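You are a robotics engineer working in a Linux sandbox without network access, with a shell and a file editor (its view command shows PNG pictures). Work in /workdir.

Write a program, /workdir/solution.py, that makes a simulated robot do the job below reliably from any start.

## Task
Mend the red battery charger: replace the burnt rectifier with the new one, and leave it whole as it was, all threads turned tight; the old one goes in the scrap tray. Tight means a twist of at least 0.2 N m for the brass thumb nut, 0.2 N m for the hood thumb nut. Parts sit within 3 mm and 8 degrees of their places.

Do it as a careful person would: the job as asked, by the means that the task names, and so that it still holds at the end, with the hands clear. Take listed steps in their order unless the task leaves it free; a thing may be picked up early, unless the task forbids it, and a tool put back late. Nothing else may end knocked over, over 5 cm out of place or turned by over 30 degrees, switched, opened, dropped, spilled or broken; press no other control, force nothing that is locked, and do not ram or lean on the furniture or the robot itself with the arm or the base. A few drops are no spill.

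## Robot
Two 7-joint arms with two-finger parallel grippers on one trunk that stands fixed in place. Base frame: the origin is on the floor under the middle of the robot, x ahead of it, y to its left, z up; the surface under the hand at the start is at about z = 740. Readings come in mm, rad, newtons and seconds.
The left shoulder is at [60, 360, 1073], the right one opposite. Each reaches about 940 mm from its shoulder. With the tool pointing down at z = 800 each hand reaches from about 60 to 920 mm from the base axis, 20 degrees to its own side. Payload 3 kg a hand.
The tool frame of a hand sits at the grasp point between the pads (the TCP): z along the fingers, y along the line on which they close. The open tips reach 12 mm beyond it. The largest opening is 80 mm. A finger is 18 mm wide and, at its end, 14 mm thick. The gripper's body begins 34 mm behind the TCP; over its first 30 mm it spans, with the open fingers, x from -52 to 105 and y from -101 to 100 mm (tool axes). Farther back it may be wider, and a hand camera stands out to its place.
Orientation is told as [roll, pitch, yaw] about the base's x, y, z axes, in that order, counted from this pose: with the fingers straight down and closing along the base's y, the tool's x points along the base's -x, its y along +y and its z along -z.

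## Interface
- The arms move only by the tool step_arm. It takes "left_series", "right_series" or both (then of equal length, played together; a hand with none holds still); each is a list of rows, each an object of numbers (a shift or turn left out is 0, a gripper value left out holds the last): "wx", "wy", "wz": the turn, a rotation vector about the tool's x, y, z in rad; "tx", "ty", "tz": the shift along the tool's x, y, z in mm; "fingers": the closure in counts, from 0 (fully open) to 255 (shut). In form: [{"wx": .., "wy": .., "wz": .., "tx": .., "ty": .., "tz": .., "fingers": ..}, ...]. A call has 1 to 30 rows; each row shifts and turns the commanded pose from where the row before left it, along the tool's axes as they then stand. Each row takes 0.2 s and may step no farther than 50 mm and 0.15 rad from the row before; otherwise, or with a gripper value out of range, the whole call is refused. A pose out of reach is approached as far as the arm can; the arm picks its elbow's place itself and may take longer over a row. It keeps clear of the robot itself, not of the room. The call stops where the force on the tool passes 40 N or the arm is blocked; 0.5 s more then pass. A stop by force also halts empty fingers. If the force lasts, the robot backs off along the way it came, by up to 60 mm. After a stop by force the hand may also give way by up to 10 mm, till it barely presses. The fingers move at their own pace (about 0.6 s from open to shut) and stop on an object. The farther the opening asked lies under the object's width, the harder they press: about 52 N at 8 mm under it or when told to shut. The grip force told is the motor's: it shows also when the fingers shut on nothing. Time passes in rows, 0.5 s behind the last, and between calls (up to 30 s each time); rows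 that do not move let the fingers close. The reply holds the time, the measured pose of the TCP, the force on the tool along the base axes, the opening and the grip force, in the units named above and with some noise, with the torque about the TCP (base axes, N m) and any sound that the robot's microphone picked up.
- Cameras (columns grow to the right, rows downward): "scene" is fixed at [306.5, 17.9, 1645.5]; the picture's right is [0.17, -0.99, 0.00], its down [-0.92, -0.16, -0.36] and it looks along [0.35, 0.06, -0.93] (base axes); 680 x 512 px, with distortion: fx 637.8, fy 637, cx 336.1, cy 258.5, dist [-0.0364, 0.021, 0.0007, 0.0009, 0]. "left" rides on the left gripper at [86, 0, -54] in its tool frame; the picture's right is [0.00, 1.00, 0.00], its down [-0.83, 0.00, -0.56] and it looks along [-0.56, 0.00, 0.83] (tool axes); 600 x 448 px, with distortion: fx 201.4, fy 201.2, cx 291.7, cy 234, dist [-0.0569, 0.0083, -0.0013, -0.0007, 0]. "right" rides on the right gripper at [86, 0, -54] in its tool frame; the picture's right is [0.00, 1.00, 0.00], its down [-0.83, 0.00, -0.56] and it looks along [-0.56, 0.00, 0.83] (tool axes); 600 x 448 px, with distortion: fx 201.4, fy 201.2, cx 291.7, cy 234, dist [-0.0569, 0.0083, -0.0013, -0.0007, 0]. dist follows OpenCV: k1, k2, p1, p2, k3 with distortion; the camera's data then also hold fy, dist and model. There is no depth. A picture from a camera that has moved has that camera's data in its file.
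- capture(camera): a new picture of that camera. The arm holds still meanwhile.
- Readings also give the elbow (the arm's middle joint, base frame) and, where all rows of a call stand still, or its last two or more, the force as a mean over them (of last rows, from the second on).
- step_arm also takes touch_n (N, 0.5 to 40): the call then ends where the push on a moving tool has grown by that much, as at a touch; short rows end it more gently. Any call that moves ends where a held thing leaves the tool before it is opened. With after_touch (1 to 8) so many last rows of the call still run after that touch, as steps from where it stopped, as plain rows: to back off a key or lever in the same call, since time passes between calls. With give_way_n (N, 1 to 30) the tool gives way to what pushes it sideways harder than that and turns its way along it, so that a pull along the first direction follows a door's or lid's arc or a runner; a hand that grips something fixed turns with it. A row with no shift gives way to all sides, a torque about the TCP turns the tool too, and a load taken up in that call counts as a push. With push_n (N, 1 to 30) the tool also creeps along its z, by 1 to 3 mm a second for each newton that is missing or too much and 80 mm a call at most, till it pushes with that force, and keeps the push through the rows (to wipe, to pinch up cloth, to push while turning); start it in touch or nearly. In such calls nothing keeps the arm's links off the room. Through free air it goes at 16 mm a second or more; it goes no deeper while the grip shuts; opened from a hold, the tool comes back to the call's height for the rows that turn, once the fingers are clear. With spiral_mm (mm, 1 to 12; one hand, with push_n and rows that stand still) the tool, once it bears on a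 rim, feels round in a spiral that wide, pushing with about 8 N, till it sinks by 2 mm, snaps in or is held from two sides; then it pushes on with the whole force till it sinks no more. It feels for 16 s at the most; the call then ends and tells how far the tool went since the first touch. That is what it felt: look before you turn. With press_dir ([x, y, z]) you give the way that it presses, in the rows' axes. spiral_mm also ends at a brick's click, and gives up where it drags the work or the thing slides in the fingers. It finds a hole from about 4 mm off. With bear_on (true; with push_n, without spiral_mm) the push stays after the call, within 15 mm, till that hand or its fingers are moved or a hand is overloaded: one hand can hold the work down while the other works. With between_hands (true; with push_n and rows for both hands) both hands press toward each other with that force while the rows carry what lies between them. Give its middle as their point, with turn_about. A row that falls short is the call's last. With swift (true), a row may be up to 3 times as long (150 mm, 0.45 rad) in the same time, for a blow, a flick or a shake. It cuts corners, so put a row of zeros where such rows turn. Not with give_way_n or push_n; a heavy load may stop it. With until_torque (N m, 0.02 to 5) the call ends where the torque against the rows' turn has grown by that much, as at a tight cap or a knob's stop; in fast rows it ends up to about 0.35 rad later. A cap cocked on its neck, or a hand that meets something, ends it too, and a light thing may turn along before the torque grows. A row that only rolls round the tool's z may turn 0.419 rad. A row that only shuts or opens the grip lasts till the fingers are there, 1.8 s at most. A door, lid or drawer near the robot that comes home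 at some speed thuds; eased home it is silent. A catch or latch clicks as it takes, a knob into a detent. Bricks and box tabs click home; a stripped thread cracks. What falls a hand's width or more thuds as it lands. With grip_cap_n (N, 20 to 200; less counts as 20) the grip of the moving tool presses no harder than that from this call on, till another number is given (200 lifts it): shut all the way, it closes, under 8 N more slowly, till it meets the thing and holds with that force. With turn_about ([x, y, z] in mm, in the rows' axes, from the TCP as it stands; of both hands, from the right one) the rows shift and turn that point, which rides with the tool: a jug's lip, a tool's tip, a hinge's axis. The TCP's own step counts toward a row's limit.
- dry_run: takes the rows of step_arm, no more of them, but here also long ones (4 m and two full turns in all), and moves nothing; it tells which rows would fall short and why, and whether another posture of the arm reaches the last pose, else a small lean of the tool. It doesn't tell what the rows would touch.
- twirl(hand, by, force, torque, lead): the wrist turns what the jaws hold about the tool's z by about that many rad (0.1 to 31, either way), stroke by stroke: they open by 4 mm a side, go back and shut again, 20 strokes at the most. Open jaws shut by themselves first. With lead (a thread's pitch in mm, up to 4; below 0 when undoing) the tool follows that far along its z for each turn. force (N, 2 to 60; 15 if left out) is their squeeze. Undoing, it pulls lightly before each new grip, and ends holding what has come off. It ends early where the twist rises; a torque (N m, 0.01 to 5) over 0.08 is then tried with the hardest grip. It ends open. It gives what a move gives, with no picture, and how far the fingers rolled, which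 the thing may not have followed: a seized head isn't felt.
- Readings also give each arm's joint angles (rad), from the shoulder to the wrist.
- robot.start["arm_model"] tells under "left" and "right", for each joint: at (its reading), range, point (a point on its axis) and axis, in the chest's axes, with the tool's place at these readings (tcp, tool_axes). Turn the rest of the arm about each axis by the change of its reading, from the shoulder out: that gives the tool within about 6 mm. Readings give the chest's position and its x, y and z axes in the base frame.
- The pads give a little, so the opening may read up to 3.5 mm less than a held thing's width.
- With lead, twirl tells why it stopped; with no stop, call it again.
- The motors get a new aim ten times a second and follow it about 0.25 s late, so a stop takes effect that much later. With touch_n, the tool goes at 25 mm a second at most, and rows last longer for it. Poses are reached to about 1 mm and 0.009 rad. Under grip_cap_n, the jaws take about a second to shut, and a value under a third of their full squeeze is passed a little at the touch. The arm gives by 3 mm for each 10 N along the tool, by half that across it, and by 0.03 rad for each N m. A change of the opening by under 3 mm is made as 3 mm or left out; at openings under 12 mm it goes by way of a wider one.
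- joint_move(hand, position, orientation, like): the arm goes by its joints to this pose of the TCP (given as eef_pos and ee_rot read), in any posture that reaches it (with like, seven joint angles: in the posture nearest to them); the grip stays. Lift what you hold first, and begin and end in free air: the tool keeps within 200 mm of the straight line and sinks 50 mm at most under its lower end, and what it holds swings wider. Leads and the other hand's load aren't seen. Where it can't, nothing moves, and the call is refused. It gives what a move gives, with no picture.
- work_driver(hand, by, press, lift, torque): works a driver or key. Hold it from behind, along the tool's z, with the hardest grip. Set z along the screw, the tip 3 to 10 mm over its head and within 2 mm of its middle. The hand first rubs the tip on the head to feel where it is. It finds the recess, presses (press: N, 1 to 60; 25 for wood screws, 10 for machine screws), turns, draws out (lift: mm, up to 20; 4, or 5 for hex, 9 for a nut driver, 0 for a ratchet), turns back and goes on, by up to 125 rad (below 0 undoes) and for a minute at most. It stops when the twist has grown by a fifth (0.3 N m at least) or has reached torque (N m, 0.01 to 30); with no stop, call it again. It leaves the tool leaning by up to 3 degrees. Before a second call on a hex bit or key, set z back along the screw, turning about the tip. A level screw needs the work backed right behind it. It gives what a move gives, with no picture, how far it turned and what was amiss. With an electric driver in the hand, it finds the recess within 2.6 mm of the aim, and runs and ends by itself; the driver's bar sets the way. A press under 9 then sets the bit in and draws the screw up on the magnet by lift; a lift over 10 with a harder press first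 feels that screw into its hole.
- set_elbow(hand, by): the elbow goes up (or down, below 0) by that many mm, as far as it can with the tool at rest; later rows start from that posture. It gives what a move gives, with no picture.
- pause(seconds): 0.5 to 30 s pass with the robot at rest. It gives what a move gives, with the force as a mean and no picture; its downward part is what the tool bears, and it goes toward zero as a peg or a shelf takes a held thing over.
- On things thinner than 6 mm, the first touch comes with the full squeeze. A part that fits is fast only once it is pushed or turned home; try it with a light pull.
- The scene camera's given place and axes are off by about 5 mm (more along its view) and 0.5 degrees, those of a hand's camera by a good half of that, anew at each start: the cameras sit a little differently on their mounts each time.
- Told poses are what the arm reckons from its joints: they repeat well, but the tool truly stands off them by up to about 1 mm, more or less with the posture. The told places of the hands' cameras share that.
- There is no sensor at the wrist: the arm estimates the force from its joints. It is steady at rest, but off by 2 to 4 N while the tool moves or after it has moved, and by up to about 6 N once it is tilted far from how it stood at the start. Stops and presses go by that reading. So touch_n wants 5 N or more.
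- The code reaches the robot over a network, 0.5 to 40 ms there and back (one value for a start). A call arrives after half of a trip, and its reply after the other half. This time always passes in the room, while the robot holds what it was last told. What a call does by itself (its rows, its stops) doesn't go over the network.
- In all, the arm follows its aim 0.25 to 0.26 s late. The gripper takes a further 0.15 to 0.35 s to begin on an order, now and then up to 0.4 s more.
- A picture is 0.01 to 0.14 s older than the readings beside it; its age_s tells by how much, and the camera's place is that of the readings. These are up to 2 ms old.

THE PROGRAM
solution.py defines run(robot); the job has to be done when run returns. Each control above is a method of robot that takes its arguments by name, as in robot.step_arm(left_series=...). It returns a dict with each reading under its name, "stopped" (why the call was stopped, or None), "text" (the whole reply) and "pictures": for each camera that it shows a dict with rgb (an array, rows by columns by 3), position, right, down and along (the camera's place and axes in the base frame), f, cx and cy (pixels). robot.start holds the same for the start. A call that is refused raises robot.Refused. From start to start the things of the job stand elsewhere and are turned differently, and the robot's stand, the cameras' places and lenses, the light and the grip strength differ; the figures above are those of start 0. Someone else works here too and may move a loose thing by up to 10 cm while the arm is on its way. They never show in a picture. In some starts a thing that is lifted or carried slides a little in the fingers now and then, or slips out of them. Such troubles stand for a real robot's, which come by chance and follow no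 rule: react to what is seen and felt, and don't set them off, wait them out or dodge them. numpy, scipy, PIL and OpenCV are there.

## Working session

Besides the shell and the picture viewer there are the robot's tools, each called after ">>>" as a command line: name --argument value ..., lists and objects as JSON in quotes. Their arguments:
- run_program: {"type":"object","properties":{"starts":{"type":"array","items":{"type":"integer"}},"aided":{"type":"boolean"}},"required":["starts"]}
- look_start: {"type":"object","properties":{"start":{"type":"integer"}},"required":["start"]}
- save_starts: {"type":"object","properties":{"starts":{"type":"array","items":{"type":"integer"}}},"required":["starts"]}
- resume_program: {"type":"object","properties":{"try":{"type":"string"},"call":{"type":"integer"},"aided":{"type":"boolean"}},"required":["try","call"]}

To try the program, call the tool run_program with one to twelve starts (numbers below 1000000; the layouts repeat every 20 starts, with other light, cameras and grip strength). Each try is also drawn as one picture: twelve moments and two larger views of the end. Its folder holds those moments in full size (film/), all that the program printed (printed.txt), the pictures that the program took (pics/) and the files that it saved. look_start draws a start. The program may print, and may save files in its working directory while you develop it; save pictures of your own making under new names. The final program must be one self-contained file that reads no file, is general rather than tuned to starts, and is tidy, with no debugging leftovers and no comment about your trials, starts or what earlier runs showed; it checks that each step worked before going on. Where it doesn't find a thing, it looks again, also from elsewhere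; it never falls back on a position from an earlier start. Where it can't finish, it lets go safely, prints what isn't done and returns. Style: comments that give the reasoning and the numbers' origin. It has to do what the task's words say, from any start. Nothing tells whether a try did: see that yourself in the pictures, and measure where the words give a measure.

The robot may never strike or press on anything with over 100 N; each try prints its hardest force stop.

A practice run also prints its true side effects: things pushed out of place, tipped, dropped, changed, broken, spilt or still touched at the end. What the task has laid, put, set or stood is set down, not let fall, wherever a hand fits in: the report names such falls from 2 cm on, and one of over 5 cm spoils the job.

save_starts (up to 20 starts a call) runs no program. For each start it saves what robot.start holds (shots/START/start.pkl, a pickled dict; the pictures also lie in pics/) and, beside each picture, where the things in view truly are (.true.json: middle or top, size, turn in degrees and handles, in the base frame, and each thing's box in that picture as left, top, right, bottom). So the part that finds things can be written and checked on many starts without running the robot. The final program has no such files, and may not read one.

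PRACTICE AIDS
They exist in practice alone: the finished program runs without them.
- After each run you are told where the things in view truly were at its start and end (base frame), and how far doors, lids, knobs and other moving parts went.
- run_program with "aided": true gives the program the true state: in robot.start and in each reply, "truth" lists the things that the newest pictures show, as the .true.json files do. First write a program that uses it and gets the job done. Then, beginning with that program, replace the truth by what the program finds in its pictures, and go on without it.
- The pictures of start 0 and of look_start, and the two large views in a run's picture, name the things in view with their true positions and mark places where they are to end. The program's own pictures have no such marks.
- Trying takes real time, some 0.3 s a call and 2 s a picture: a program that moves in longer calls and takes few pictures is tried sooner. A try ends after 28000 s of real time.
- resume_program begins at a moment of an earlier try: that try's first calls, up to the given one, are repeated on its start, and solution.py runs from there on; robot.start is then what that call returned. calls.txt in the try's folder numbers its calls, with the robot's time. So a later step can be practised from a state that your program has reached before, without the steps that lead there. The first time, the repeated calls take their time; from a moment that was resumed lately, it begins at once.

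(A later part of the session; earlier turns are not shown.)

>>> run_program --starts '[200,201,202,203,204,205,206,207,208,209,210,211]'

```text
start 200: the program ran to its end; ended at 1154 s after 623 calls; force stops 0; side effects: none; picture: runs/032_start200/film.png
truly, at the start (base frame, mm): new rectifier middle [723.0, -65.0, 762.0], turned -90.0 degrees; charger hood middle [673.0, 120.0, 816.0], turned -90.0 degrees; hood thumb nut middle [631.0, 190.0, 846.0], turned -90.0 degrees; hood thumb nut middle [715.0, 50.0, 846.0], turned -90.0 degrees; scrap top [621.0, -65.0, 753.0], turned -90.0 degrees; lead plate pack middle [638.0, -208.0, 803.0], turned -90.0 degrees; lead plate pack middle [638.0, -270.0, 803.0], turned -90.0 degrees; lead plate pack middle [638.0, -332.0, 803.0], turned -90.0 degrees; charger chassis middle [667.0, 120.0, 801.0], turned -90.0 degrees; lead plate pack middle [758.0, -208.0, 803.0], turned -90.0 degrees; lead plate pack middle [758.0, -270.0, 803.0], turned -90.0 degrees; plate stand middle [698.0, -270.0, 751.0], turned -90.0 degrees; scrap tray middle [621.0, -65.0, 759.0], turned -90.0 degrees; lead plate pack middle [758.0, -332.0, 803.0], turned -90.0 degrees; repair board middle [673.0, 100.0, 750.0], turned -90.0 degrees; folded blue t-shirt middle [742.0, 528.0, 769.0], turned -89.0 degrees
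truly, at the end (base frame, mm): charger hood middle [671.0, 123.0, 816.0], turned -91.0 degrees; hood thumb nut middle [630.0, 192.0, 846.0], turned 35.0 degrees; hood thumb nut middle [712.0, 51.0, 846.0], turned -55.0 degrees; burnt rectifier middle [620.0, -64.0, 763.0], turned -45.0 degrees; scrap top [620.0, -65.0, 753.0], turned -90.0 degrees; six-cell battery case middle [658.0, -535.0, 786.0], turned -90.0 degrees; lead plate pack middle [638.0, -332.0, 803.0], turned -90.0 degrees; lead link middle [618.0, -711.0, 751.0], turned 0.0 degrees; lead plate pack middle [638.0, -270.0, 803.0], turned -90.0 degrees; folded blue t-shirt middle [742.0, 528.0, 769.0], turned -89.0 degrees
done: find the charger
done: undo a hood nut
done: lay that nut aside
done: undo a hood nut
done: lay that nut aside
done: lift off the hood
done: look inside
done: undo the brass nut
done: lay the brass nut aside
done: take off the heat sink
done: scrap the burnt rectifier
done: plug in the new rectifier
done: put back the heat sink
brass nut: turned with up to 0.39 N m
done: screw the brass nut tight
done: put back the hood
hood nut: turned with up to 0.37 N m
done: screw a hood nut tight
hood nut: turned with up to 0.41 N m
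done: screw a hood nut tight
done: see that the burnt rectifier is still in the tray

start 201: the program ran to its end; ended at 1224 s after 666 calls; force stops 0; side effects: none; picture: runs/032_start201/film.png
truly, at the start (base frame, mm): new rectifier middle [673.0, -65.0, 762.0], turned -90.0 degrees; charger hood middle [623.0, 120.0, 816.0], turned -90.0 degrees; hood thumb nut middle [581.0, 190.0, 846.0], turned -90.0 degrees; hood thumb nut middle [665.0, 50.0, 846.0], turned -90.0 degrees; scrap top [571.0, -65.0, 753.0], turned -90.0 degrees; charger chassis middle [617.0, 120.0, 801.0], turned -90.0 degrees; lead plate pack middle [588.0, -208.0, 803.0], turned -90.0 degrees; lead plate pack middle [588.0, -270.0, 803.0], turned -90.0 degrees; scrap tray middle [571.0, -65.0, 759.0], turned -90.0 degrees; repair board middle [623.0, 100.0, 750.0], turned -90.0 degrees; lead plate pack middle [708.0, -208.0, 803.0], turned -90.0 degrees; lead plate pack middle [588.0, -332.0, 803.0], turned -90.0 degrees; lead plate pack middle [708.0, -270.0, 803.0], turned -90.0 degrees; plate stand middle [648.0, -270.0, 751.0], turned -90.0 degrees; folded blue t-shirt middle [691.0, 528.0, 769.0], turned -89.0 degrees; lead plate pack middle [708.0, -332.0, 803.0], turned -90.0 degrees
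truly, at the end (base frame, mm): charger hood middle [624.0, 119.0, 816.0], turned -89.0 degrees; hood thumb nut middle [580.0, 188.0, 846.0], turned -113.0 degrees; hood thumb nut middle [666.0, 50.0, 846.0], turned 140.0 degrees; burnt rectifier middle [570.0, -63.0, 763.0], turned -44.0 degrees; scrap top [571.0, -66.0, 753.0], turned -90.0 degrees; six-cell battery case middle [608.0, -535.0, 786.0], turned -90.0 degrees; lead plate pack middle [588.0, -332.0, 803.0], turned -90.0 degrees; folded blue t-shirt middle [691.0, 528.0, 769.0], turned -89.0 degrees; lead link middle [568.0, -711.0, 751.0], turned 0.0 degrees; lead plate pack middle [588.0, -270.0, 803.0], turned -90.0 degrees; folded blue t-shirt middle [698.0, 531.0, 749.0], turned -91.0 degrees; lead link middle [568.0, -754.0, 751.0], turned 0.0 degrees; lead plate pack middle [708.0, -332.0, 803.0], turned -90.0 degrees
done: find the charger
done: undo a hood nut
done: lay that nut aside
done: undo a hood nut
the hood nut slipped out of the fingers
done: lay that nut aside
the hood slipped out of the fingers
done: lift off the hood
done: look inside
done: undo the brass nut
done: lay the brass nut aside
the heat sink slipped out of the fingers
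the heat sink slipped out of the fingers
done: take off the heat sink
done: scrap the burnt rectifier
done: plug in the new rectifier
done: put back the heat sink
brass nut: turned with up to 0.37 N m
done: screw the brass nut tight
done: put back the hood
hood nut: turned with up to 0.37 N m
done: screw a hood nut tight
hood nut: turned with up to 0.36 N m
done: screw a hood nut tight
done: see that the burnt rectifier is still in the tray

start 202: the program ran to its end; ended at 1075 s after 559 calls; force stops 1, the hardest at 40 N; side effects: none; picture: runs/032_start202/film.png
truly, at the start (base frame, mm): new rectifier middle [723.0, -65.0, 762.0], turned -90.0 degrees; charger hood middle [673.0, 120.0, 816.0], turned -90.0 degrees; hood thumb nut middle [631.0, 190.0, 846.0], turned -90.0 degrees; hood thumb nut middle [715.0, 50.0, 846.0], turned -90.0 degrees; scrap top [621.0, -65.0, 753.0], turned -90.0 degrees; lead plate pack middle [638.0, -208.0, 803.0], turned -90.0 degrees; lead plate pack middle [638.0, -270.0, 803.0], turned -90.0 degrees; scrap tray middle [621.0, -65.0, 759.0], turned -90.0 degrees; lead plate pack middle [758.0, -208.0, 803.0], turned -90.0 degrees; lead plate pack middle [638.0, -332.0, 803.0], turned -90.0 degrees; lead plate pack middle [758.0, -270.0, 803.0], turned -90.0 degrees; plate stand middle [698.0, -270.0, 751.0], turned -90.0 degrees; charger chassis middle [667.0, 120.0, 801.0], turned -90.0 degrees; lead plate pack middle [758.0, -332.0, 803.0], turned -90.0 degrees; repair board middle [673.0, 100.0, 750.0], turned -90.0 degrees
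truly, at the end (base frame, mm): charger hood middle [672.0, 122.0, 816.0], turned -90.0 degrees; hood thumb nut middle [630.0, 191.0, 846.0], turned 48.0 degrees; hood thumb nut middle [714.0, 51.0, 846.0], turned -35.0 degrees; burnt rectifier middle [622.0, -64.0, 763.0], turned -46.0 degrees; scrap top [621.0, -64.0, 753.0], turned -90.0 degrees; six-cell battery case middle [658.0, -535.0, 786.0], turned -90.0 degrees; lead plate pack middle [638.0, -332.0, 803.0], turned -90.0 degrees; lead link middle [618.0, -711.0, 751.0], turned 0.0 degrees; lead plate pack middle [638.0, -270.0, 803.0], turned -90.0 degrees; folded blue t-shirt middle [741.0, 528.0, 769.0], turned -89.0 degrees
done: find the charger
done: undo a hood nut
done: lay that nut aside
done: undo a hood nut
done: lay that nut aside
done: lift off the hood
done: look inside
done: undo the brass nut
done: lay the brass nut aside
done: take off the heat sink
done: scrap the burnt rectifier
done: plug in the new rectifier
done: put back the heat sink
brass nut: turned with up to 0.40 N m
done: screw the brass nut tight
done: put back the hood
hood nut: turned with up to 0.42 N m
done: screw a hood nut tight
hood nut: turned with up to 0.36 N m
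done: screw a hood nut tight
done: see that the burnt rectifier is still in the tray

start 203: the program ran to its end; ended at 1093 s after 563 calls; force stops 0; side effects: none; picture: runs/032_start203/film.png
truly, at the start (base frame, mm): new rectifier middle [673.0, -115.0, 762.0], turned -90.0 degrees; charger hood middle [623.0, 70.0, 816.0], turned -90.0 degrees; hood thumb nut middle [581.0, 140.0, 846.0], turned -90.0 degrees; hood thumb nut middle [665.0, 0.0, 846.0], turned -90.0 degrees; scrap top [571.0, -115.0, 753.0], turned -90.0 degrees; lead plate pack middle [588.0, -258.0, 803.0], turned -90.0 degrees; lead plate pack middle [588.0, -320.0, 803.0], turned -90.0 degrees; lead plate pack middle [588.0, -382.0, 803.0], turned -90.0 degrees; lead plate pack middle [708.0, -258.0, 803.0], turned -90.0 degrees; scrap tray middle [571.0, -115.0, 759.0], turned -90.0 degrees; charger chassis middle [617.0, 70.0, 801.0], turned -90.0 degrees; lead plate pack middle [708.0, -320.0, 803.0], turned -90.0 degrees; plate stand middle [648.0, -320.0, 751.0], turned -90.0 degrees; lead plate pack middle [708.0, -382.0, 803.0], turned -90.0 degrees; repair board middle [623.0, 50.0, 750.0], turned -90.0 degrees
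truly, at the end (base frame, mm): charger hood middle [624.0, 71.0, 816.0], turned -90.0 degrees; hood thumb nut middle [581.0, 142.0, 846.0], turned 49.0 degrees; hood thumb nut middle [664.0, 2.0, 846.0], turned -65.0 degrees; burnt rectifier middle [571.0, -114.0, 763.0], turned -45.0 degrees; scrap top [570.0, -114.0, 753.0], turned -90.0 degrees; lead plate pack middle [588.0, -382.0, 803.0], turned -90.0 degrees; six-cell battery case middle [608.0, -585.0, 786.0], turned -90.0 degrees; lead plate pack middle [588.0, -320.0, 803.0], turned -90.0 degrees; folded blue t-shirt middle [692.0, 478.0, 769.0], turned -89.0 degrees; lead plate pack middle [588.0, -258.0, 803.0], turned -90.0 degrees; folded blue t-shirt middle [699.0, 481.0, 749.0], turned -91.0 degrees; lead plate pack middle [708.0, -382.0, 803.0], turned -90.0 degrees; lead link middle [568.0, -761.0, 751.0], turned 0.0 degrees; plate stand middle [648.0, -320.0, 751.0], turned -90.0 degrees
done: find the charger
done: undo a hood nut
done: lay that nut aside
done: undo a hood nut
done: lay that nut aside
done: lift off the hood
done: look inside
done: undo the brass nut
done: lay the brass nut aside
done: take off the heat sink
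done: scrap the burnt rectifier
done: plug in the new rectifier
done: put back the heat sink
brass nut: turned with up to 0.47 N m
done: screw the brass nut tight
done: put back the hood
hood nut: turned with up to 0.37 N m
done: screw a hood nut tight
hood nut: turned with up to 0.52 N m
done: screw a hood nut tight
done: see that the burnt rectifier is still in the tray

start 204: the program ran to its end; ended at 1078 s after 543 calls; force stops 0; side effects: none; picture: runs/032_start204/film.png
truly, at the start (base frame, mm): new rectifier middle [673.0, -65.0, 762.0], turned -90.0 degrees; charger hood middle [623.0, 120.0, 816.0], turned -90.0 degrees; hood thumb nut middle [581.0, 190.0, 846.0], turned -90.0 degrees; hood thumb nut middle [665.0, 50.0, 846.0], turned -90.0 degrees; scrap top [571.0, -65.0, 753.0], turned -90.0 degrees; lead plate pack middle [588.0, -208.0, 803.0], turned -90.0 degrees; lead plate pack middle [588.0, -270.0, 803.0], turned -90.0 degrees; scrap tray middle [571.0, -65.0, 759.0], turned -90.0 degrees; lead plate pack middle [708.0, -208.0, 803.0], turned -90.0 degrees; lead plate pack middle [588.0, -332.0, 803.0], turned -90.0 degrees; lead plate pack middle [708.0, -270.0, 803.0], turned -90.0 degrees; plate stand middle [648.0, -270.0, 751.0], turned -90.0 degrees; lead plate pack middle [708.0, -332.0, 803.0], turned -90.0 degrees; charger chassis middle [617.0, 120.0, 801.0], turned -90.0 degrees; repair board middle [623.0, 100.0, 750.0], turned -90.0 degrees; charger leaflet middle [868.0, 75.0, 873.0], turned -96.0 degrees
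truly, at the end (base frame, mm): charger hood middle [622.0, 119.0, 816.0], turned -90.0 degrees; hood thumb nut middle [580.0, 189.0, 846.0], turned 49.0 degrees; hood thumb nut middle [664.0, 50.0, 846.0], turned -42.0 degrees; burnt rectifier middle [573.0, -64.0, 763.0], turned -45.0 degrees; scrap top [571.0, -65.0, 753.0], turned -90.0 degrees; six-cell battery case middle [608.0, -535.0, 786.0], turned -90.0 degrees; lead plate pack middle [588.0, -332.0, 803.0], turned -90.0 degrees; folded blue t-shirt middle [691.0, 528.0, 769.0], turned -89.0 degrees; lead link middle [568.0, -711.0, 751.0], turned 0.0 degrees; lead plate pack middle [588.0, -270.0, 803.0], turned -90.0 degrees; folded blue t-shirt middle [698.0, 531.0, 749.0], turned -91.0 degrees; lead link middle [568.0, -754.0, 751.0], turned 0.0 degrees; lead plate pack middle [708.0, -332.0, 803.0], turned -90.0 degrees
done: find the charger
done: undo a hood nut
done: lay that nut aside
done: undo a hood nut
done: lay that nut aside
done: lift off the hood
done: look inside
done: undo the brass nut
done: lay the brass nut aside
done: take off the heat sink
done: scrap the burnt rectifier
done: plug in the new rectifier
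done: put back the heat sink
brass nut: turned with up to 0.41 N m
done: screw the brass nut tight
done: put back the hood
hood nut: turned with up to 0.39 N m
done: screw a hood nut tight
hood nut: turned with up to 0.38 N m
done: screw a hood nut tight
done: see that the burnt rectifier is still in the tray

start 205: the program ran to its end; ended at 1148 s after 585 calls; force stops 0; side effects: none; picture: runs/032_start205/film.png
truly, at the start (base frame, mm): new rectifier middle [773.0, -15.0, 762.0], turned -90.0 degrees; charger hood middle [723.0, 170.0, 816.0], turned -90.0 degrees; hood thumb nut middle [681.0, 240.0, 846.0], turned -90.0 degrees; hood thumb nut middle [765.0, 100.0, 846.0], turned -90.0 degrees; scrap top [671.0, -15.0, 753.0], turned -90.0 degrees; lead plate pack middle [688.0, -158.0, 803.0], turned -90.0 degrees; lead plate pack middle [688.0, -220.0, 803.0], turned -90.0 degrees; lead plate pack middle [688.0, -282.0, 803.0], turned -90.0 degrees; scrap tray middle [671.0, -15.0, 759.0], turned -90.0 degrees; lead plate pack middle [808.0, -158.0, 803.0], turned -90.0 degrees; plate stand middle [748.0, -220.0, 751.0], turned -90.0 degrees; lead plate pack middle [808.0, -220.0, 803.0], turned -90.0 degrees; charger chassis middle [717.0, 170.0, 801.0], turned -90.0 degrees; lead plate pack middle [808.0, -282.0, 803.0], turned -90.0 degrees
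truly, at the end (base frame, mm): charger hood middle [724.0, 171.0, 816.0], turned -90.0 degrees; hood thumb nut middle [682.0, 241.0, 846.0], turned 42.0 degrees; hood thumb nut middle [766.0, 101.0, 846.0], turned 140.0 degrees; burnt rectifier middle [672.0, -14.0, 763.0], turned -45.0 degrees; scrap top [671.0, -14.0, 753.0], turned -90.0 degrees; six-cell battery case middle [708.0, -485.0, 786.0], turned -90.0 degrees; lead link middle [668.0, -661.0, 751.0], turned 0.0 degrees
done: find the charger
done: undo a hood nut
done: lay that nut aside
done: undo a hood nut
done: lay that nut aside
done: lift off the hood
done: look inside
done: undo the brass nut
done: lay the brass nut aside
done: take off the heat sink
done: scrap the burnt rectifier
done: plug in the new rectifier
done: put back the heat sink
brass nut: turned with up to 0.39 N m
done: screw the brass nut tight
done: put back the hood
hood nut: turned with up to 0.39 N m
done: screw a hood nut tight
hood nut: turned with up to 0.38 N m
done: screw a hood nut tight
done: see that the burnt rectifier is still in the tray

start 206: the program ran to its end; ended at 1107 s after 601 calls; force stops 0; side effects: none; picture: runs/032_start206/film.png
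truly, at the start (base frame, mm): new rectifier middle [673.0, -115.0, 762.0], turned -90.0 degrees; charger hood middle [623.0, 70.0, 816.0], turned -90.0 degrees; hood thumb nut middle [581.0, 140.0, 846.0], turned -90.0 degrees; hood thumb nut middle [665.0, 0.0, 846.0], turned -90.0 degrees; scrap top [571.0, -115.0, 753.0], turned -90.0 degrees; charger chassis middle [617.0, 70.0, 801.0], turned -90.0 degrees; lead plate pack middle [588.0, -258.0, 803.0], turned -90.0 degrees; scrap tray middle [571.0, -115.0, 759.0], turned -90.0 degrees; lead plate pack middle [588.0, -320.0, 803.0], turned -90.0 degrees; repair board middle [623.0, 50.0, 750.0], turned -90.0 degrees; lead plate pack middle [708.0, -258.0, 803.0], turned -90.0 degrees; lead plate pack middle [588.0, -382.0, 803.0], turned -90.0 degrees; lead plate pack middle [708.0, -320.0, 803.0], turned -90.0 degrees; plate stand middle [648.0, -320.0, 751.0], turned -90.0 degrees; lead plate pack middle [708.0, -382.0, 803.0], turned -90.0 degrees
truly, at the end (base frame, mm): charger hood middle [623.0, 70.0, 816.0], turned -90.0 degrees; hood thumb nut middle [581.0, 139.0, 846.0], turned 41.0 degrees; hood thumb nut middle [665.0, 0.0, 846.0], turned -39.0 degrees; burnt rectifier middle [570.0, -115.0, 763.0], turned -44.0 degrees; scrap top [571.0, -115.0, 753.0], turned -90.0 degrees; lead plate pack middle [588.0, -382.0, 803.0], turned -90.0 degrees; six-cell battery case middle [608.0, -585.0, 786.0], turned -90.0 degrees; lead plate pack middle [588.0, -320.0, 803.0], turned -90.0 degrees; folded blue t-shirt middle [692.0, 478.0, 769.0], turned -89.0 degrees; lead plate pack middle [588.0, -258.0, 803.0], turned -90.0 degrees; folded blue t-shirt middle [699.0, 481.0, 749.0], turned -91.0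 degrees; lead plate pack middle [708.0, -382.0, 803.0], turned -90.0 degrees; lead link middle [568.0, -761.0, 751.0], turned 0.0 degrees; plate stand middle [648.0, -320.0, 751.0], turned -90.0 degrees
done: find the charger
done: undo a hood nut
done: lay that nut aside
done: undo a hood nut
done: lay that nut aside
done: lift off the hood
done: look inside
done: undo the brass nut
done: lay the brass nut aside
done: take off the heat sink
done: scrap the burnt rectifier
done: plug in the new rectifier
done: put back the heat sink
brass nut: turned with up to 0.36 N m
done: screw the brass nut tight
done: put back the hood
hood nut: turned with up to 0.44 N m
done: screw a hood nut tight
hood nut: turned with up to 0.39 N m
done: screw a hood nut tight
done: see that the burnt rectifier is still in the tray

start 207: the program ran to its end; ended at 1038 s after 536 calls; force stops 0; side effects: none; picture: runs/032_start207/film.png
truly, at the start (base frame, mm): new rectifier middle [673.0, -165.0, 762.0], turned -90.0 degrees; charger hood middle [623.0, 20.0, 816.0], turned -90.0 degrees; hood thumb nut middle [581.0, 90.0, 846.0], turned -90.0 degrees; hood thumb nut middle [665.0, -50.0, 846.0], turned -90.0 degrees; scrap top [571.0, -165.0, 753.0], turned -90.0 degrees; lead plate pack middle [588.0, -370.0, 803.0], turned -90.0 degrees; lead plate pack middle [588.0, -308.0, 803.0], turned -90.0 degrees; lead plate pack middle [588.0, -432.0, 803.0], turned -90.0 degrees; lead plate pack middle [708.0, -370.0, 803.0], turned -90.0 degrees; lead plate pack middle [708.0, -308.0, 803.0], turned -90.0 degrees; lead plate pack middle [708.0, -432.0, 803.0], turned -90.0 degrees; plate stand middle [648.0, -370.0, 751.0], turned -90.0 degrees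; scrap tray middle [571.0, -165.0, 759.0], turned -90.0 degrees; charger chassis middle [617.0, 20.0, 801.0], turned -90.0 degrees; folded blue t-shirt middle [691.0, 428.0, 769.0], turned -89.0 degrees; six-cell battery case middle [608.0, -635.0, 786.0], turned -90.0 degrees
truly, at the end (base frame, mm): new rectifier middle [623.0, -17.0, 790.0], turned -90.0 degrees; charger hood middle [624.0, 19.0, 816.0], turned -90.0 degrees; hood thumb nut middle [581.0, 89.0, 846.0], turned -134.0 degrees; hood thumb nut middle [665.0, -51.0, 846.0], turned 145.0 degrees; burnt rectifier middle [571.0, -165.0, 763.0], turned -45.0 degrees; scrap top [572.0, -165.0, 753.0], turned -90.0 degrees; lead plate pack middle [588.0, -432.0, 803.0], turned -90.0 degrees; lead plate pack middle [588.0, -370.0, 803.0], turned -90.0 degrees; six-cell battery case middle [608.0, -635.0, 786.0], turned -90.0 degrees; lead plate pack middle [588.0, -308.0, 803.0], turned -90.0 degrees; folded blue t-shirt middle [691.0, 428.0, 769.0], turned -89.0 degrees; lead plate pack middle [708.0, -432.0, 803.0], turned -90.0 degrees; plate stand middle [648.0, -370.0, 751.0], turned -90.0 degrees; folded blue t-shirt middle [699.0, 431.0, 749.0], turned -91.0 degrees; lead plate pack middle [708.0, -370.0, 803.0], turned -90.0 degrees
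done: find the charger
done: undo a hood nut
done: lay that nut aside
done: undo a hood nut
done: lay that nut aside
done: lift off the hood
done: look inside
done: undo the brass nut
done: lay the brass nut aside
done: take off the heat sink
done: scrap the burnt rectifier
done: plug in the new rectifier
done: put back the heat sink
brass nut: turned with up to 0.36 N m
done: screw the brass nut tight
done: put back the hood
hood nut: turned with up to 0.48 N m
done: screw a hood nut tight
hood nut: turned with up to 0.38 N m
done: screw a hood nut tight
done: see that the burnt rectifier is still in the tray

start 208: the program ran to its end; ended at 1121 s after 555 calls; force stops 0; side effects: none; picture: runs/032_start208/film.png
truly, at the start (base frame, mm): new rectifier middle [773.0, -65.0, 762.0], turned -90.0 degrees; charger hood middle [723.0, 120.0, 816.0], turned -90.0 degrees; hood thumb nut middle [681.0, 190.0, 846.0], turned -90.0 degrees; hood thumb nut middle [765.0, 50.0, 846.0], turned -90.0 degrees; scrap top [671.0, -65.0, 753.0], turned -90.0 degrees; lead plate pack middle [688.0, -208.0, 803.0], turned -90.0 degrees; lead plate pack middle [688.0, -270.0, 803.0], turned -90.0 degrees; lead plate pack middle [688.0, -332.0, 803.0], turned -90.0 degrees; scrap tray middle [671.0, -65.0, 759.0], turned -90.0 degrees; charger chassis middle [717.0, 120.0, 801.0], turned -90.0 degrees; plate stand middle [748.0, -270.0, 751.0], turned -90.0 degrees; lead plate pack middle [808.0, -208.0, 803.0], turned -90.0 degrees; lead plate pack middle [808.0, -270.0, 803.0], turned -90.0 degrees; repair board middle [723.0, 100.0, 750.0], turned -90.0 degrees; lead plate pack middle [808.0, -332.0, 803.0], turned -90.0 degrees; folded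 blue t-shirt middle [792.0, 528.0, 769.0], turned -89.0 degrees
truly, at the end (base frame, mm): charger hood middle [723.0, 121.0, 816.0], turned -90.0 degrees; hood thumb nut middle [681.0, 191.0, 846.0], turned 52.0 degrees; hood thumb nut middle [765.0, 51.0, 846.0], turned -48.0 degrees; burnt rectifier middle [671.0, -66.0, 763.0], turned -45.0 degrees; scrap top [671.0, -65.0, 753.0], turned -90.0 degrees; six-cell battery case middle [708.0, -535.0, 786.0], turned -90.0 degrees; lead plate pack middle [688.0, -332.0, 803.0], turned -90.0 degrees
done: find the charger
done: undo a hood nut
done: lay that nut aside
done: undo a hood nut
done: lay that nut aside
done: lift off the hood
done: look inside
done: undo the brass nut
done: lay the brass nut aside
done: take off the heat sink
done: scrap the burnt rectifier
done: plug in the new rectifier
done: put back the heat sink
brass nut: turned with up to 0.46 N m
done: screw the brass nut tight
done: put back the hood
hood nut: turned with up to 0.39 N m
done: screw a hood nut tight
hood nut: turned with up to 0.38 N m
done: screw a hood nut tight
done: see that the burnt rectifier is still in the tray

start 209: the program ran to its end; ended at 1128 s after 592 calls; force stops 0; side effects: none; picture: runs/032_start209/film.png
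truly, at the start (base frame, mm): new rectifier middle [723.0, -65.0, 762.0], turned -90.0 degrees; charger hood middle [673.0, 120.0, 816.0], turned -90.0 degrees; hood thumb nut middle [631.0, 190.0, 846.0], turned -90.0 degrees; hood thumb nut middle [715.0, 50.0, 846.0], turned -90.0 degrees; scrap top [621.0, -65.0, 753.0], turned -90.0 degrees; lead plate pack middle [638.0, -208.0, 803.0], turned -90.0 degrees; lead plate pack middle [638.0, -270.0, 803.0], turned -90.0 degrees; lead plate pack middle [638.0, -332.0, 803.0], turned -90.0 degrees; scrap tray middle [621.0, -65.0, 759.0], turned -90.0 degrees; lead plate pack middle [758.0, -208.0, 803.0], turned -90.0 degrees; lead plate pack middle [758.0, -270.0, 803.0], turned -90.0 degrees; plate stand middle [698.0, -270.0, 751.0], turned -90.0 degrees; lead plate pack middle [758.0, -332.0, 803.0], turned -90.0 degrees; charger chassis middle [667.0, 120.0, 801.0], turned -90.0 degrees; folded blue t-shirt middle [742.0, 528.0, 769.0], turned -89.0 degrees; folded blue t-shirt middle [749.0, 531.0, 749.0], turned -91.0 degrees
truly, at the end (base frame, mm): charger hood middle [674.0, 121.0, 816.0], turned -90.0 degrees; hood thumb nut middle [632.0, 190.0, 846.0], turned 39.0 degrees; hood thumb nut middle [716.0, 50.0, 846.0], turned -47.0 degrees; burnt rectifier middle [620.0, -64.0, 763.0], turned -45.0 degrees; scrap top [621.0, -65.0, 753.0], turned -90.0 degrees; six-cell battery case middle [658.0, -535.0, 786.0], turned -90.0 degrees; lead plate pack middle [638.0, -332.0, 803.0], turned -90.0 degrees; lead link middle [618.0, -711.0, 751.0], turned 0.0 degrees; lead plate pack middle [638.0, -270.0, 803.0], turned -90.0 degrees; folded blue t-shirt middle [742.0, 528.0, 769.0], turned -89.0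 degrees
done: find the charger
done: undo a hood nut
done: lay that nut aside
done: undo a hood nut
done: lay that nut aside
done: lift off the hood
done: look inside
done: undo the brass nut
done: lay the brass nut aside
done: take off the heat sink
done: scrap the burnt rectifier
done: plug in the new rectifier
done: put back the heat sink
brass nut: turned with up to 0.41 N m
done: screw the brass nut tight
done: put back the hood
hood nut: turned with up to 0.39 N m
done: screw a hood nut tight
hood nut: turned with up to 0.41 N m
done: screw a hood nut tight
done: see that the burnt rectifier is still in the tray

start 210: the program ran to its end; ended at 1067 s after 544 calls; force stops 0; side effects: none; picture: runs/032_start210/film.png
truly, at the start (base frame, mm): new rectifier middle [673.0, -165.0, 762.0], turned -90.0 degrees; charger hood middle [623.0, 20.0, 816.0], turned -90.0 degrees; hood thumb nut middle [581.0, 90.0, 846.0], turned -90.0 degrees; hood thumb nut middle [665.0, -50.0, 846.0], turned -90.0 degrees; scrap top [571.0, -165.0, 753.0], turned -90.0 degrees; lead plate pack middle [588.0, -308.0, 803.0], turned -90.0 degrees; lead plate pack middle [588.0, -370.0, 803.0], turned -90.0 degrees; lead plate pack middle [588.0, -432.0, 803.0], turned -90.0 degrees; scrap tray middle [571.0, -165.0, 759.0], turned -90.0 degrees; lead plate pack middle [708.0, -308.0, 803.0], turned -90.0 degrees; plate stand middle [648.0, -370.0, 751.0], turned -90.0 degrees; lead plate pack middle [708.0, -370.0, 803.0], turned -90.0 degrees; lead plate pack middle [708.0, -432.0, 803.0], turned -90.0 degrees; charger chassis middle [617.0, 20.0, 801.0], turned -90.0 degrees; folded blue t-shirt middle [691.0, 428.0, 769.0], turned -89.0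 degrees; folded blue t-shirt middle [699.0, 431.0, 749.0], turned -91.0 degrees
truly, at the end (base frame, mm): new rectifier middle [623.0, -15.0, 790.0], turned -91.0 degrees; charger hood middle [623.0, 20.0, 816.0], turned -91.0 degrees; hood thumb nut middle [581.0, 91.0, 846.0], turned -131.0 degrees; hood thumb nut middle [664.0, -50.0, 846.0], turned 121.0 degrees; burnt rectifier middle [569.0, -162.0, 763.0], turned -46.0 degrees; scrap top [571.0, -164.0, 753.0], turned -90.0 degrees; lead plate pack middle [588.0, -432.0, 803.0], turned -90.0 degrees; lead plate pack middle [588.0, -370.0, 803.0], turned -90.0 degrees; six-cell battery case middle [608.0, -635.0, 786.0], turned -90.0 degrees; lead plate pack middle [588.0, -308.0, 803.0], turned -90.0 degrees; folded blue t-shirt middle [691.0, 428.0, 769.0], turned -89.0 degrees; lead plate pack middle [708.0, -432.0, 803.0], turned -90.0 degrees; plate stand middle [648.0, -370.0, 751.0], turned -90.0 degrees; folded blue t-shirt middle [699.0, 431.0, 749.0], turned -91.0 degrees; lead plate pack middle [708.0, -370.0, 803.0], turned -90.0 degrees
done: find the charger
done: undo a hood nut
done: lay that nut aside
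done: undo a hood nut
done: lay that nut aside
done: lift off the hood
done: look inside
done: undo the brass nut
done: lay the brass nut aside
done: take off the heat sink
done: scrap the burnt rectifier
done: plug in the new rectifier
done: put back the heat sink
brass nut: turned with up to 0.36 N m
done: screw the brass nut tight
done: put back the hood
hood nut: turned with up to 0.39 N m
done: screw a hood nut tight
hood nut: turned with up to 0.40 N m
done: screw a hood nut tight
done: see that the burnt rectifier is still in the tray

start 211: the program ran to its end; ended at 1058 s after 544 calls; force stops 0; side effects: none; picture: runs/032_start211/film.png
truly, at the start (base frame, mm): new rectifier middle [673.0, -165.0, 762.0], turned -90.0 degrees; charger hood middle [623.0, 20.0, 816.0], turned -90.0 degrees; hood thumb nut middle [581.0, 90.0, 846.0], turned -90.0 degrees; hood thumb nut middle [665.0, -50.0, 846.0], turned -90.0 degrees; scrap top [571.0, -165.0, 753.0], turned -90.0 degrees; lead plate pack middle [588.0, -308.0, 803.0], turned -90.0 degrees; lead plate pack middle [588.0, -370.0, 803.0], turned -90.0 degrees; lead plate pack middle [708.0, -308.0, 803.0], turned -90.0 degrees; scrap tray middle [571.0, -165.0, 759.0], turned -90.0 degrees; lead plate pack middle [708.0, -370.0, 803.0], turned -90.0 degrees; lead plate pack middle [588.0, -432.0, 803.0], turned -90.0 degrees; plate stand middle [648.0, -370.0, 751.0], turned -90.0 degrees; lead plate pack middle [708.0, -432.0, 803.0], turned -90.0 degrees; charger chassis middle [617.0, 20.0, 801.0], turned -90.0 degrees; repair board middle [623.0, 0.0, 750.0], turned -90.0 degrees
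truly, at the end (base frame, mm): new rectifier middle [622.0, -15.0, 790.0], turned -90.0 degrees; charger hood middle [623.0, 21.0, 816.0], turned -90.0 degrees; hood thumb nut middle [581.0, 91.0, 846.0], turned -138.0 degrees; hood thumb nut middle [664.0, -50.0, 846.0], turned 128.0 degrees; burnt rectifier middle [570.0, -164.0, 763.0], turned -46.0 degrees; scrap top [571.0, -164.0, 753.0], turned -90.0 degrees; lead plate pack middle [588.0, -432.0, 803.0], turned -90.0 degrees; lead plate pack middle [588.0, -370.0, 803.0], turned -90.0 degrees; six-cell battery case middle [608.0, -635.0, 786.0], turned -90.0 degrees; lead plate pack middle [588.0, -308.0, 803.0], turned -90.0 degrees; folded blue t-shirt middle [691.0, 428.0, 769.0], turned -89.0 degrees; lead plate pack middle [708.0, -432.0, 803.0], turned -90.0 degrees; plate stand middle [648.0, -370.0, 751.0], turned -90.0 degrees; folded blue t-shirt middle [699.0, 431.0, 749.0], turned -91.0 degrees; lead plate pack middle [708.0, -370.0, 803.0], turned -90.0 degrees
done: find the charger
done: undo a hood nut
done: lay that nut aside
done: undo a hood nut
done: lay that nut aside
done: lift off the hood
done: look inside
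done: undo the brass nut
done: lay the brass nut aside
done: take off the heat sink
done: scrap the burnt rectifier
done: plug in the new rectifier
done: put back the heat sink
brass nut: turned with up to 0.39 N m
done: screw the brass nut tight
done: put back the hood
hood nut: turned with up to 0.37 N m
done: screw a hood nut tight
hood nut: turned with up to 0.46 N m
done: screw a hood nut tight
done: see that the burnt rectifier is still in the tray
```

```bash
cd /workdir && wc -l solution.py && ls -la solution.py && ls runs | tail -14 && ls runs/032_start202 | head -20 && for d in runs/032_start2*; do echo "== $d"; tail -n 4 $d/printed.txt; done; grep -n -i "stop" runs/032_start202/calls.txt | head -40
```

```text
1704 solution.py
-rw-r--r-- 1 agent agent 86406 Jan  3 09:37 solution.py
031_start165
031_start168
032_start200
032_start201
032_start202
032_start203
032_start204
032_start205
032_start206
032_start207
032_start208
032_start209
032_start210
032_start211
calls.txt
film
film.png
pics
printed.txt
solution.py
== runs/032_start200
done: screw a hood nut tight
hood nut: turned with up to 0.41 N m
done: screw a hood nut tight
done: see that the burnt rectifier is still in the tray
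== runs/032_start201
done: screw a hood nut tight
hood nut: turned with up to 0.36 N m
done: screw a hood nut tight
done: see that the burnt rectifier is still in the tray
== runs/032_start202
done: screw a hood nut tight
hood nut: turned with up to 0.36 N m
done: screw a hood nut tight
done: see that the burnt rectifier is still in the tray
== runs/032_start203
done: screw a hood nut tight
hood nut: turned with up to 0.52 N m
done: screw a hood nut tight
done: see that the burnt rectifier is still in the tray
== runs/032_start204
done: screw a hood nut tight
hood nut: turned with up to 0.38 N m
done: screw a hood nut tight
done: see that the burnt rectifier is still in the tray
== runs/032_start205
done: screw a hood nut tight
hood nut: turned with up to 0.38 N m
done: screw a hood nut tight
done: see that the burnt rectifier is still in the tray
== runs/032_start206
done: screw a hood nut tight
hood nut: turned with up to 0.39 N m
done: screw a hood nut tight
done: see that the burnt rectifier is still in the tray
== runs/032_start207
done: screw a hood nut tight
hood nut: turned with up to 0.38 N m
done: screw a hood nut tight
done: see that the burnt rectifier is still in the tray
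== runs/032_start208
done: screw a hood nut tight
hood nut: turned with up to 0.38 N m
done: screw a hood nut tight
done: see that the burnt rectifier is still in the tray
== runs/032_start209
done: screw a hood nut tight
hood nut: turned with up to 0.41 N m
done: screw a hood nut tight
done: see that the burnt rectifier is still in the tray
== runs/032_start210
done: screw a hood nut tight
hood nut: turned with up to 0.40 N m
done: screw a hood nut tight
done: see that the burnt rectifier is still in the tray
== runs/032_start211
done: screw a hood nut tight
hood nut: turned with up to 0.46 N m
done: screw a hood nut tight
done: see that the burnt rectifier is still in the tray
```

```bash
cd /workdir && grep -n -i -E "truth|open\(|pickle|imwrite|\.save|debug|TODO|run 0|start [0-9]|trial" solution.py | head -20; echo ---; cat runs/032_start202/printed.txt; echo ---; cat runs/032_start201/printed.txt
```

```text
---
done: find the charger
done: undo a hood nut
done: lay that nut aside
done: undo a hood nut
done: lay that nut aside
done: lift off the hood
done: look inside
done: undo the brass nut
done: lay the brass nut aside
done: take off the heat sink
done: scrap the burnt rectifier
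done: plug in the new rectifier
done: put back the heat sink
brass nut: turned with up to 0.40 N m
done: screw the brass nut tight
done: put back the hood
hood nut: turned with up to 0.42 N m
done: screw a hood nut tight
hood nut: turned with up to 0.36 N m
done: screw a hood nut tight
done: see that the burnt rectifier is still in the tray
---
done: find the charger
done: undo a hood nut
done: lay that nut aside
done: undo a hood nut
the hood nut slipped out of the fingers
done: lay that nut aside
the hood slipped out of the fingers
done: lift off the hood
done: look inside
done: undo the brass nut
done: lay the brass nut aside
the heat sink slipped out of the fingers
the heat sink slipped out of the fingers
done: take off the heat sink
done: scrap the burnt rectifier
done: plug in the new rectifier
done: put back the heat sink
brass nut: turned with up to 0.37 N m
done: screw the brass nut tight
done: put back the hood
hood nut: turned with up to 0.37 N m
done: screw a hood nut tight
hood nut: turned with up to 0.36 N m
done: screw a hood nut tight
done: see that the burnt rectifier is still in the tray
```

```bash
cd /workdir && cmp solution.py runs/032_start202/solution.py && echo "identical to the tested file"; head -n 12 runs/032_start202/calls.txt | cut -c1-220; wc -l runs/032_start202/calls.txt; grep -h "turned with" runs/032_start2*/printed.txt | awk '{print $(NF-2)}' | sort -n | sed -n '1p;$p'; grep -h "turned with" runs/032_start2*/printed.txt | wc -l; echo "--- other printed lines"; grep -v -E "^done:|turned with" runs/032_start2*/printed.txt
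```

```text
identical to the tested file
1 3.6 s step_arm
2 4.9 s step_arm
3 4.9 s capture
4 6.2 s step_arm
5 7.7 s step_arm
6 8.8 s step_arm
7 8.9 s capture
8 10.2 s step_arm
9 10.9 s step_arm
10 10.9 s capture
11 12.3 s step_arm
12 13.0 s step_arm
559 runs/032_start202/calls.txt
0.36
0.52
36
--- other printed lines
runs/032_start201/printed.txt:the hood nut slipped out of the fingers
runs/032_start201/printed.txt:the hood slipped out of the fingers
runs/032_start201/printed.txt:the heat sink slipped out of the fingers
runs/032_start201/printed.txt:the heat sink slipped out of the fingers
```

View /workdir/runs/032_start201/film.png

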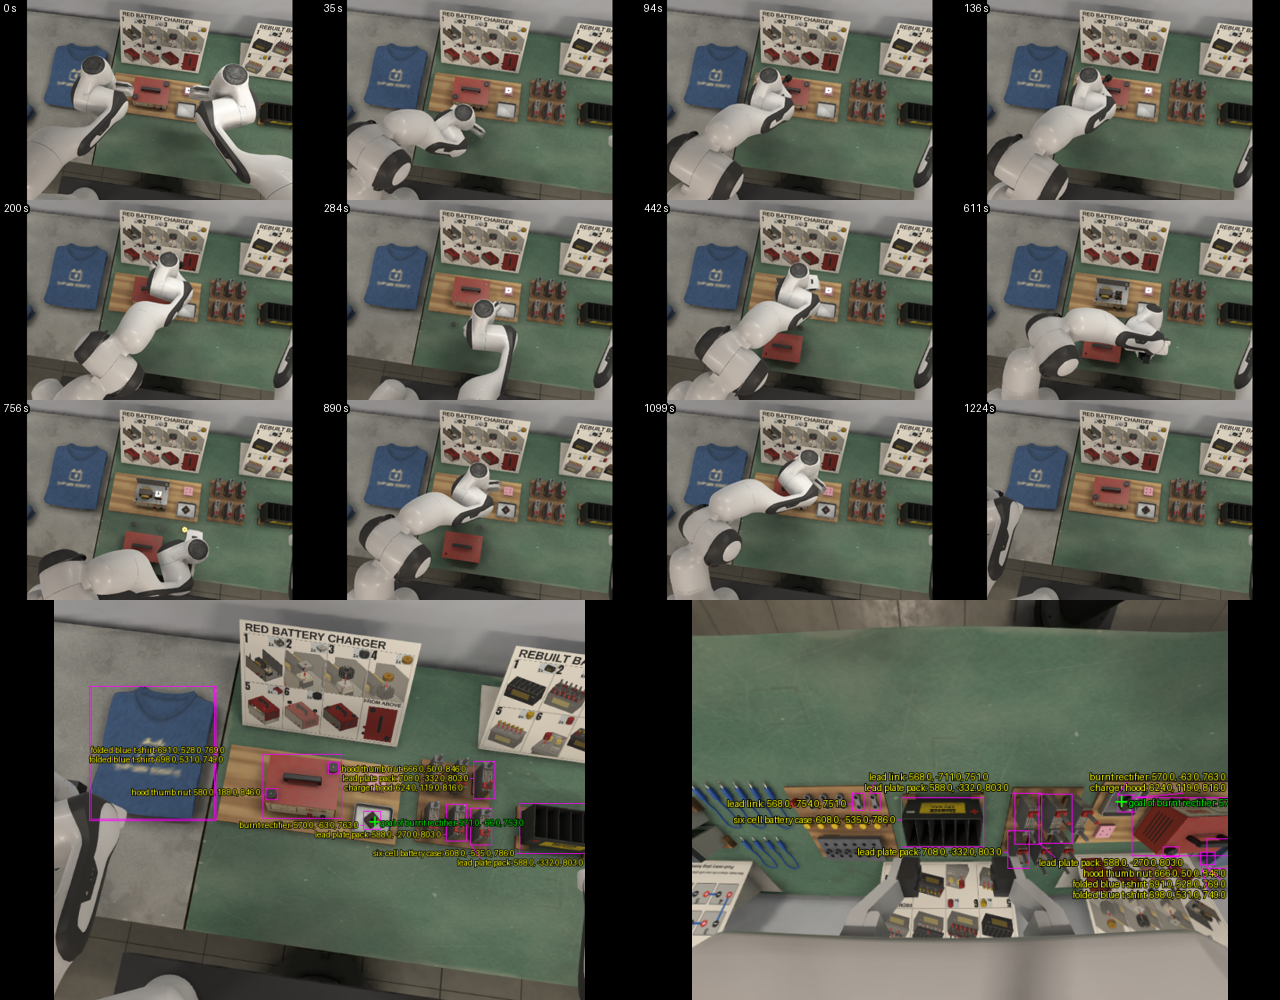

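View /workdir/runs/032_start202/film.png

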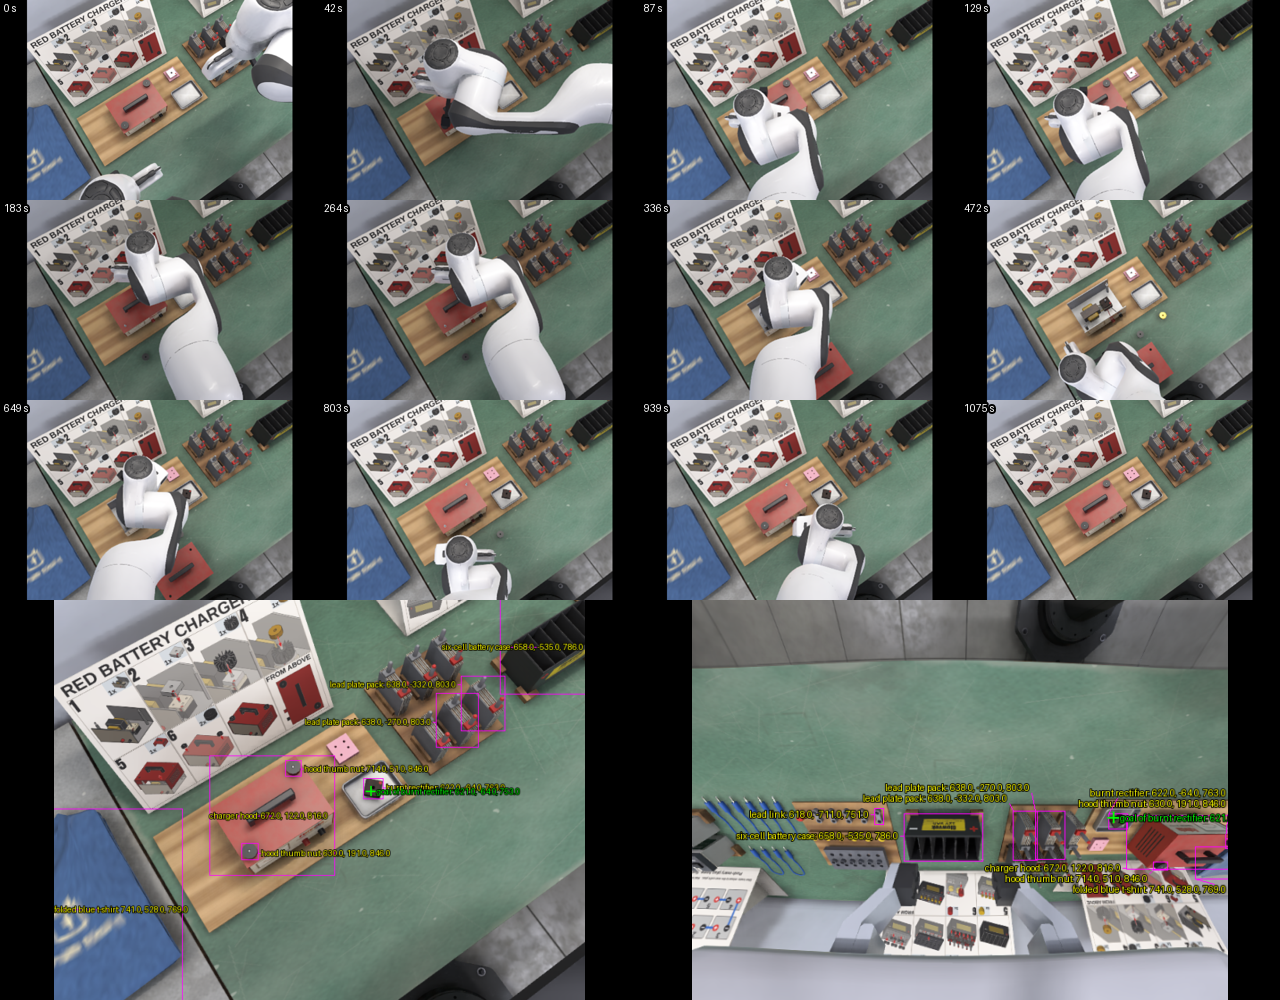

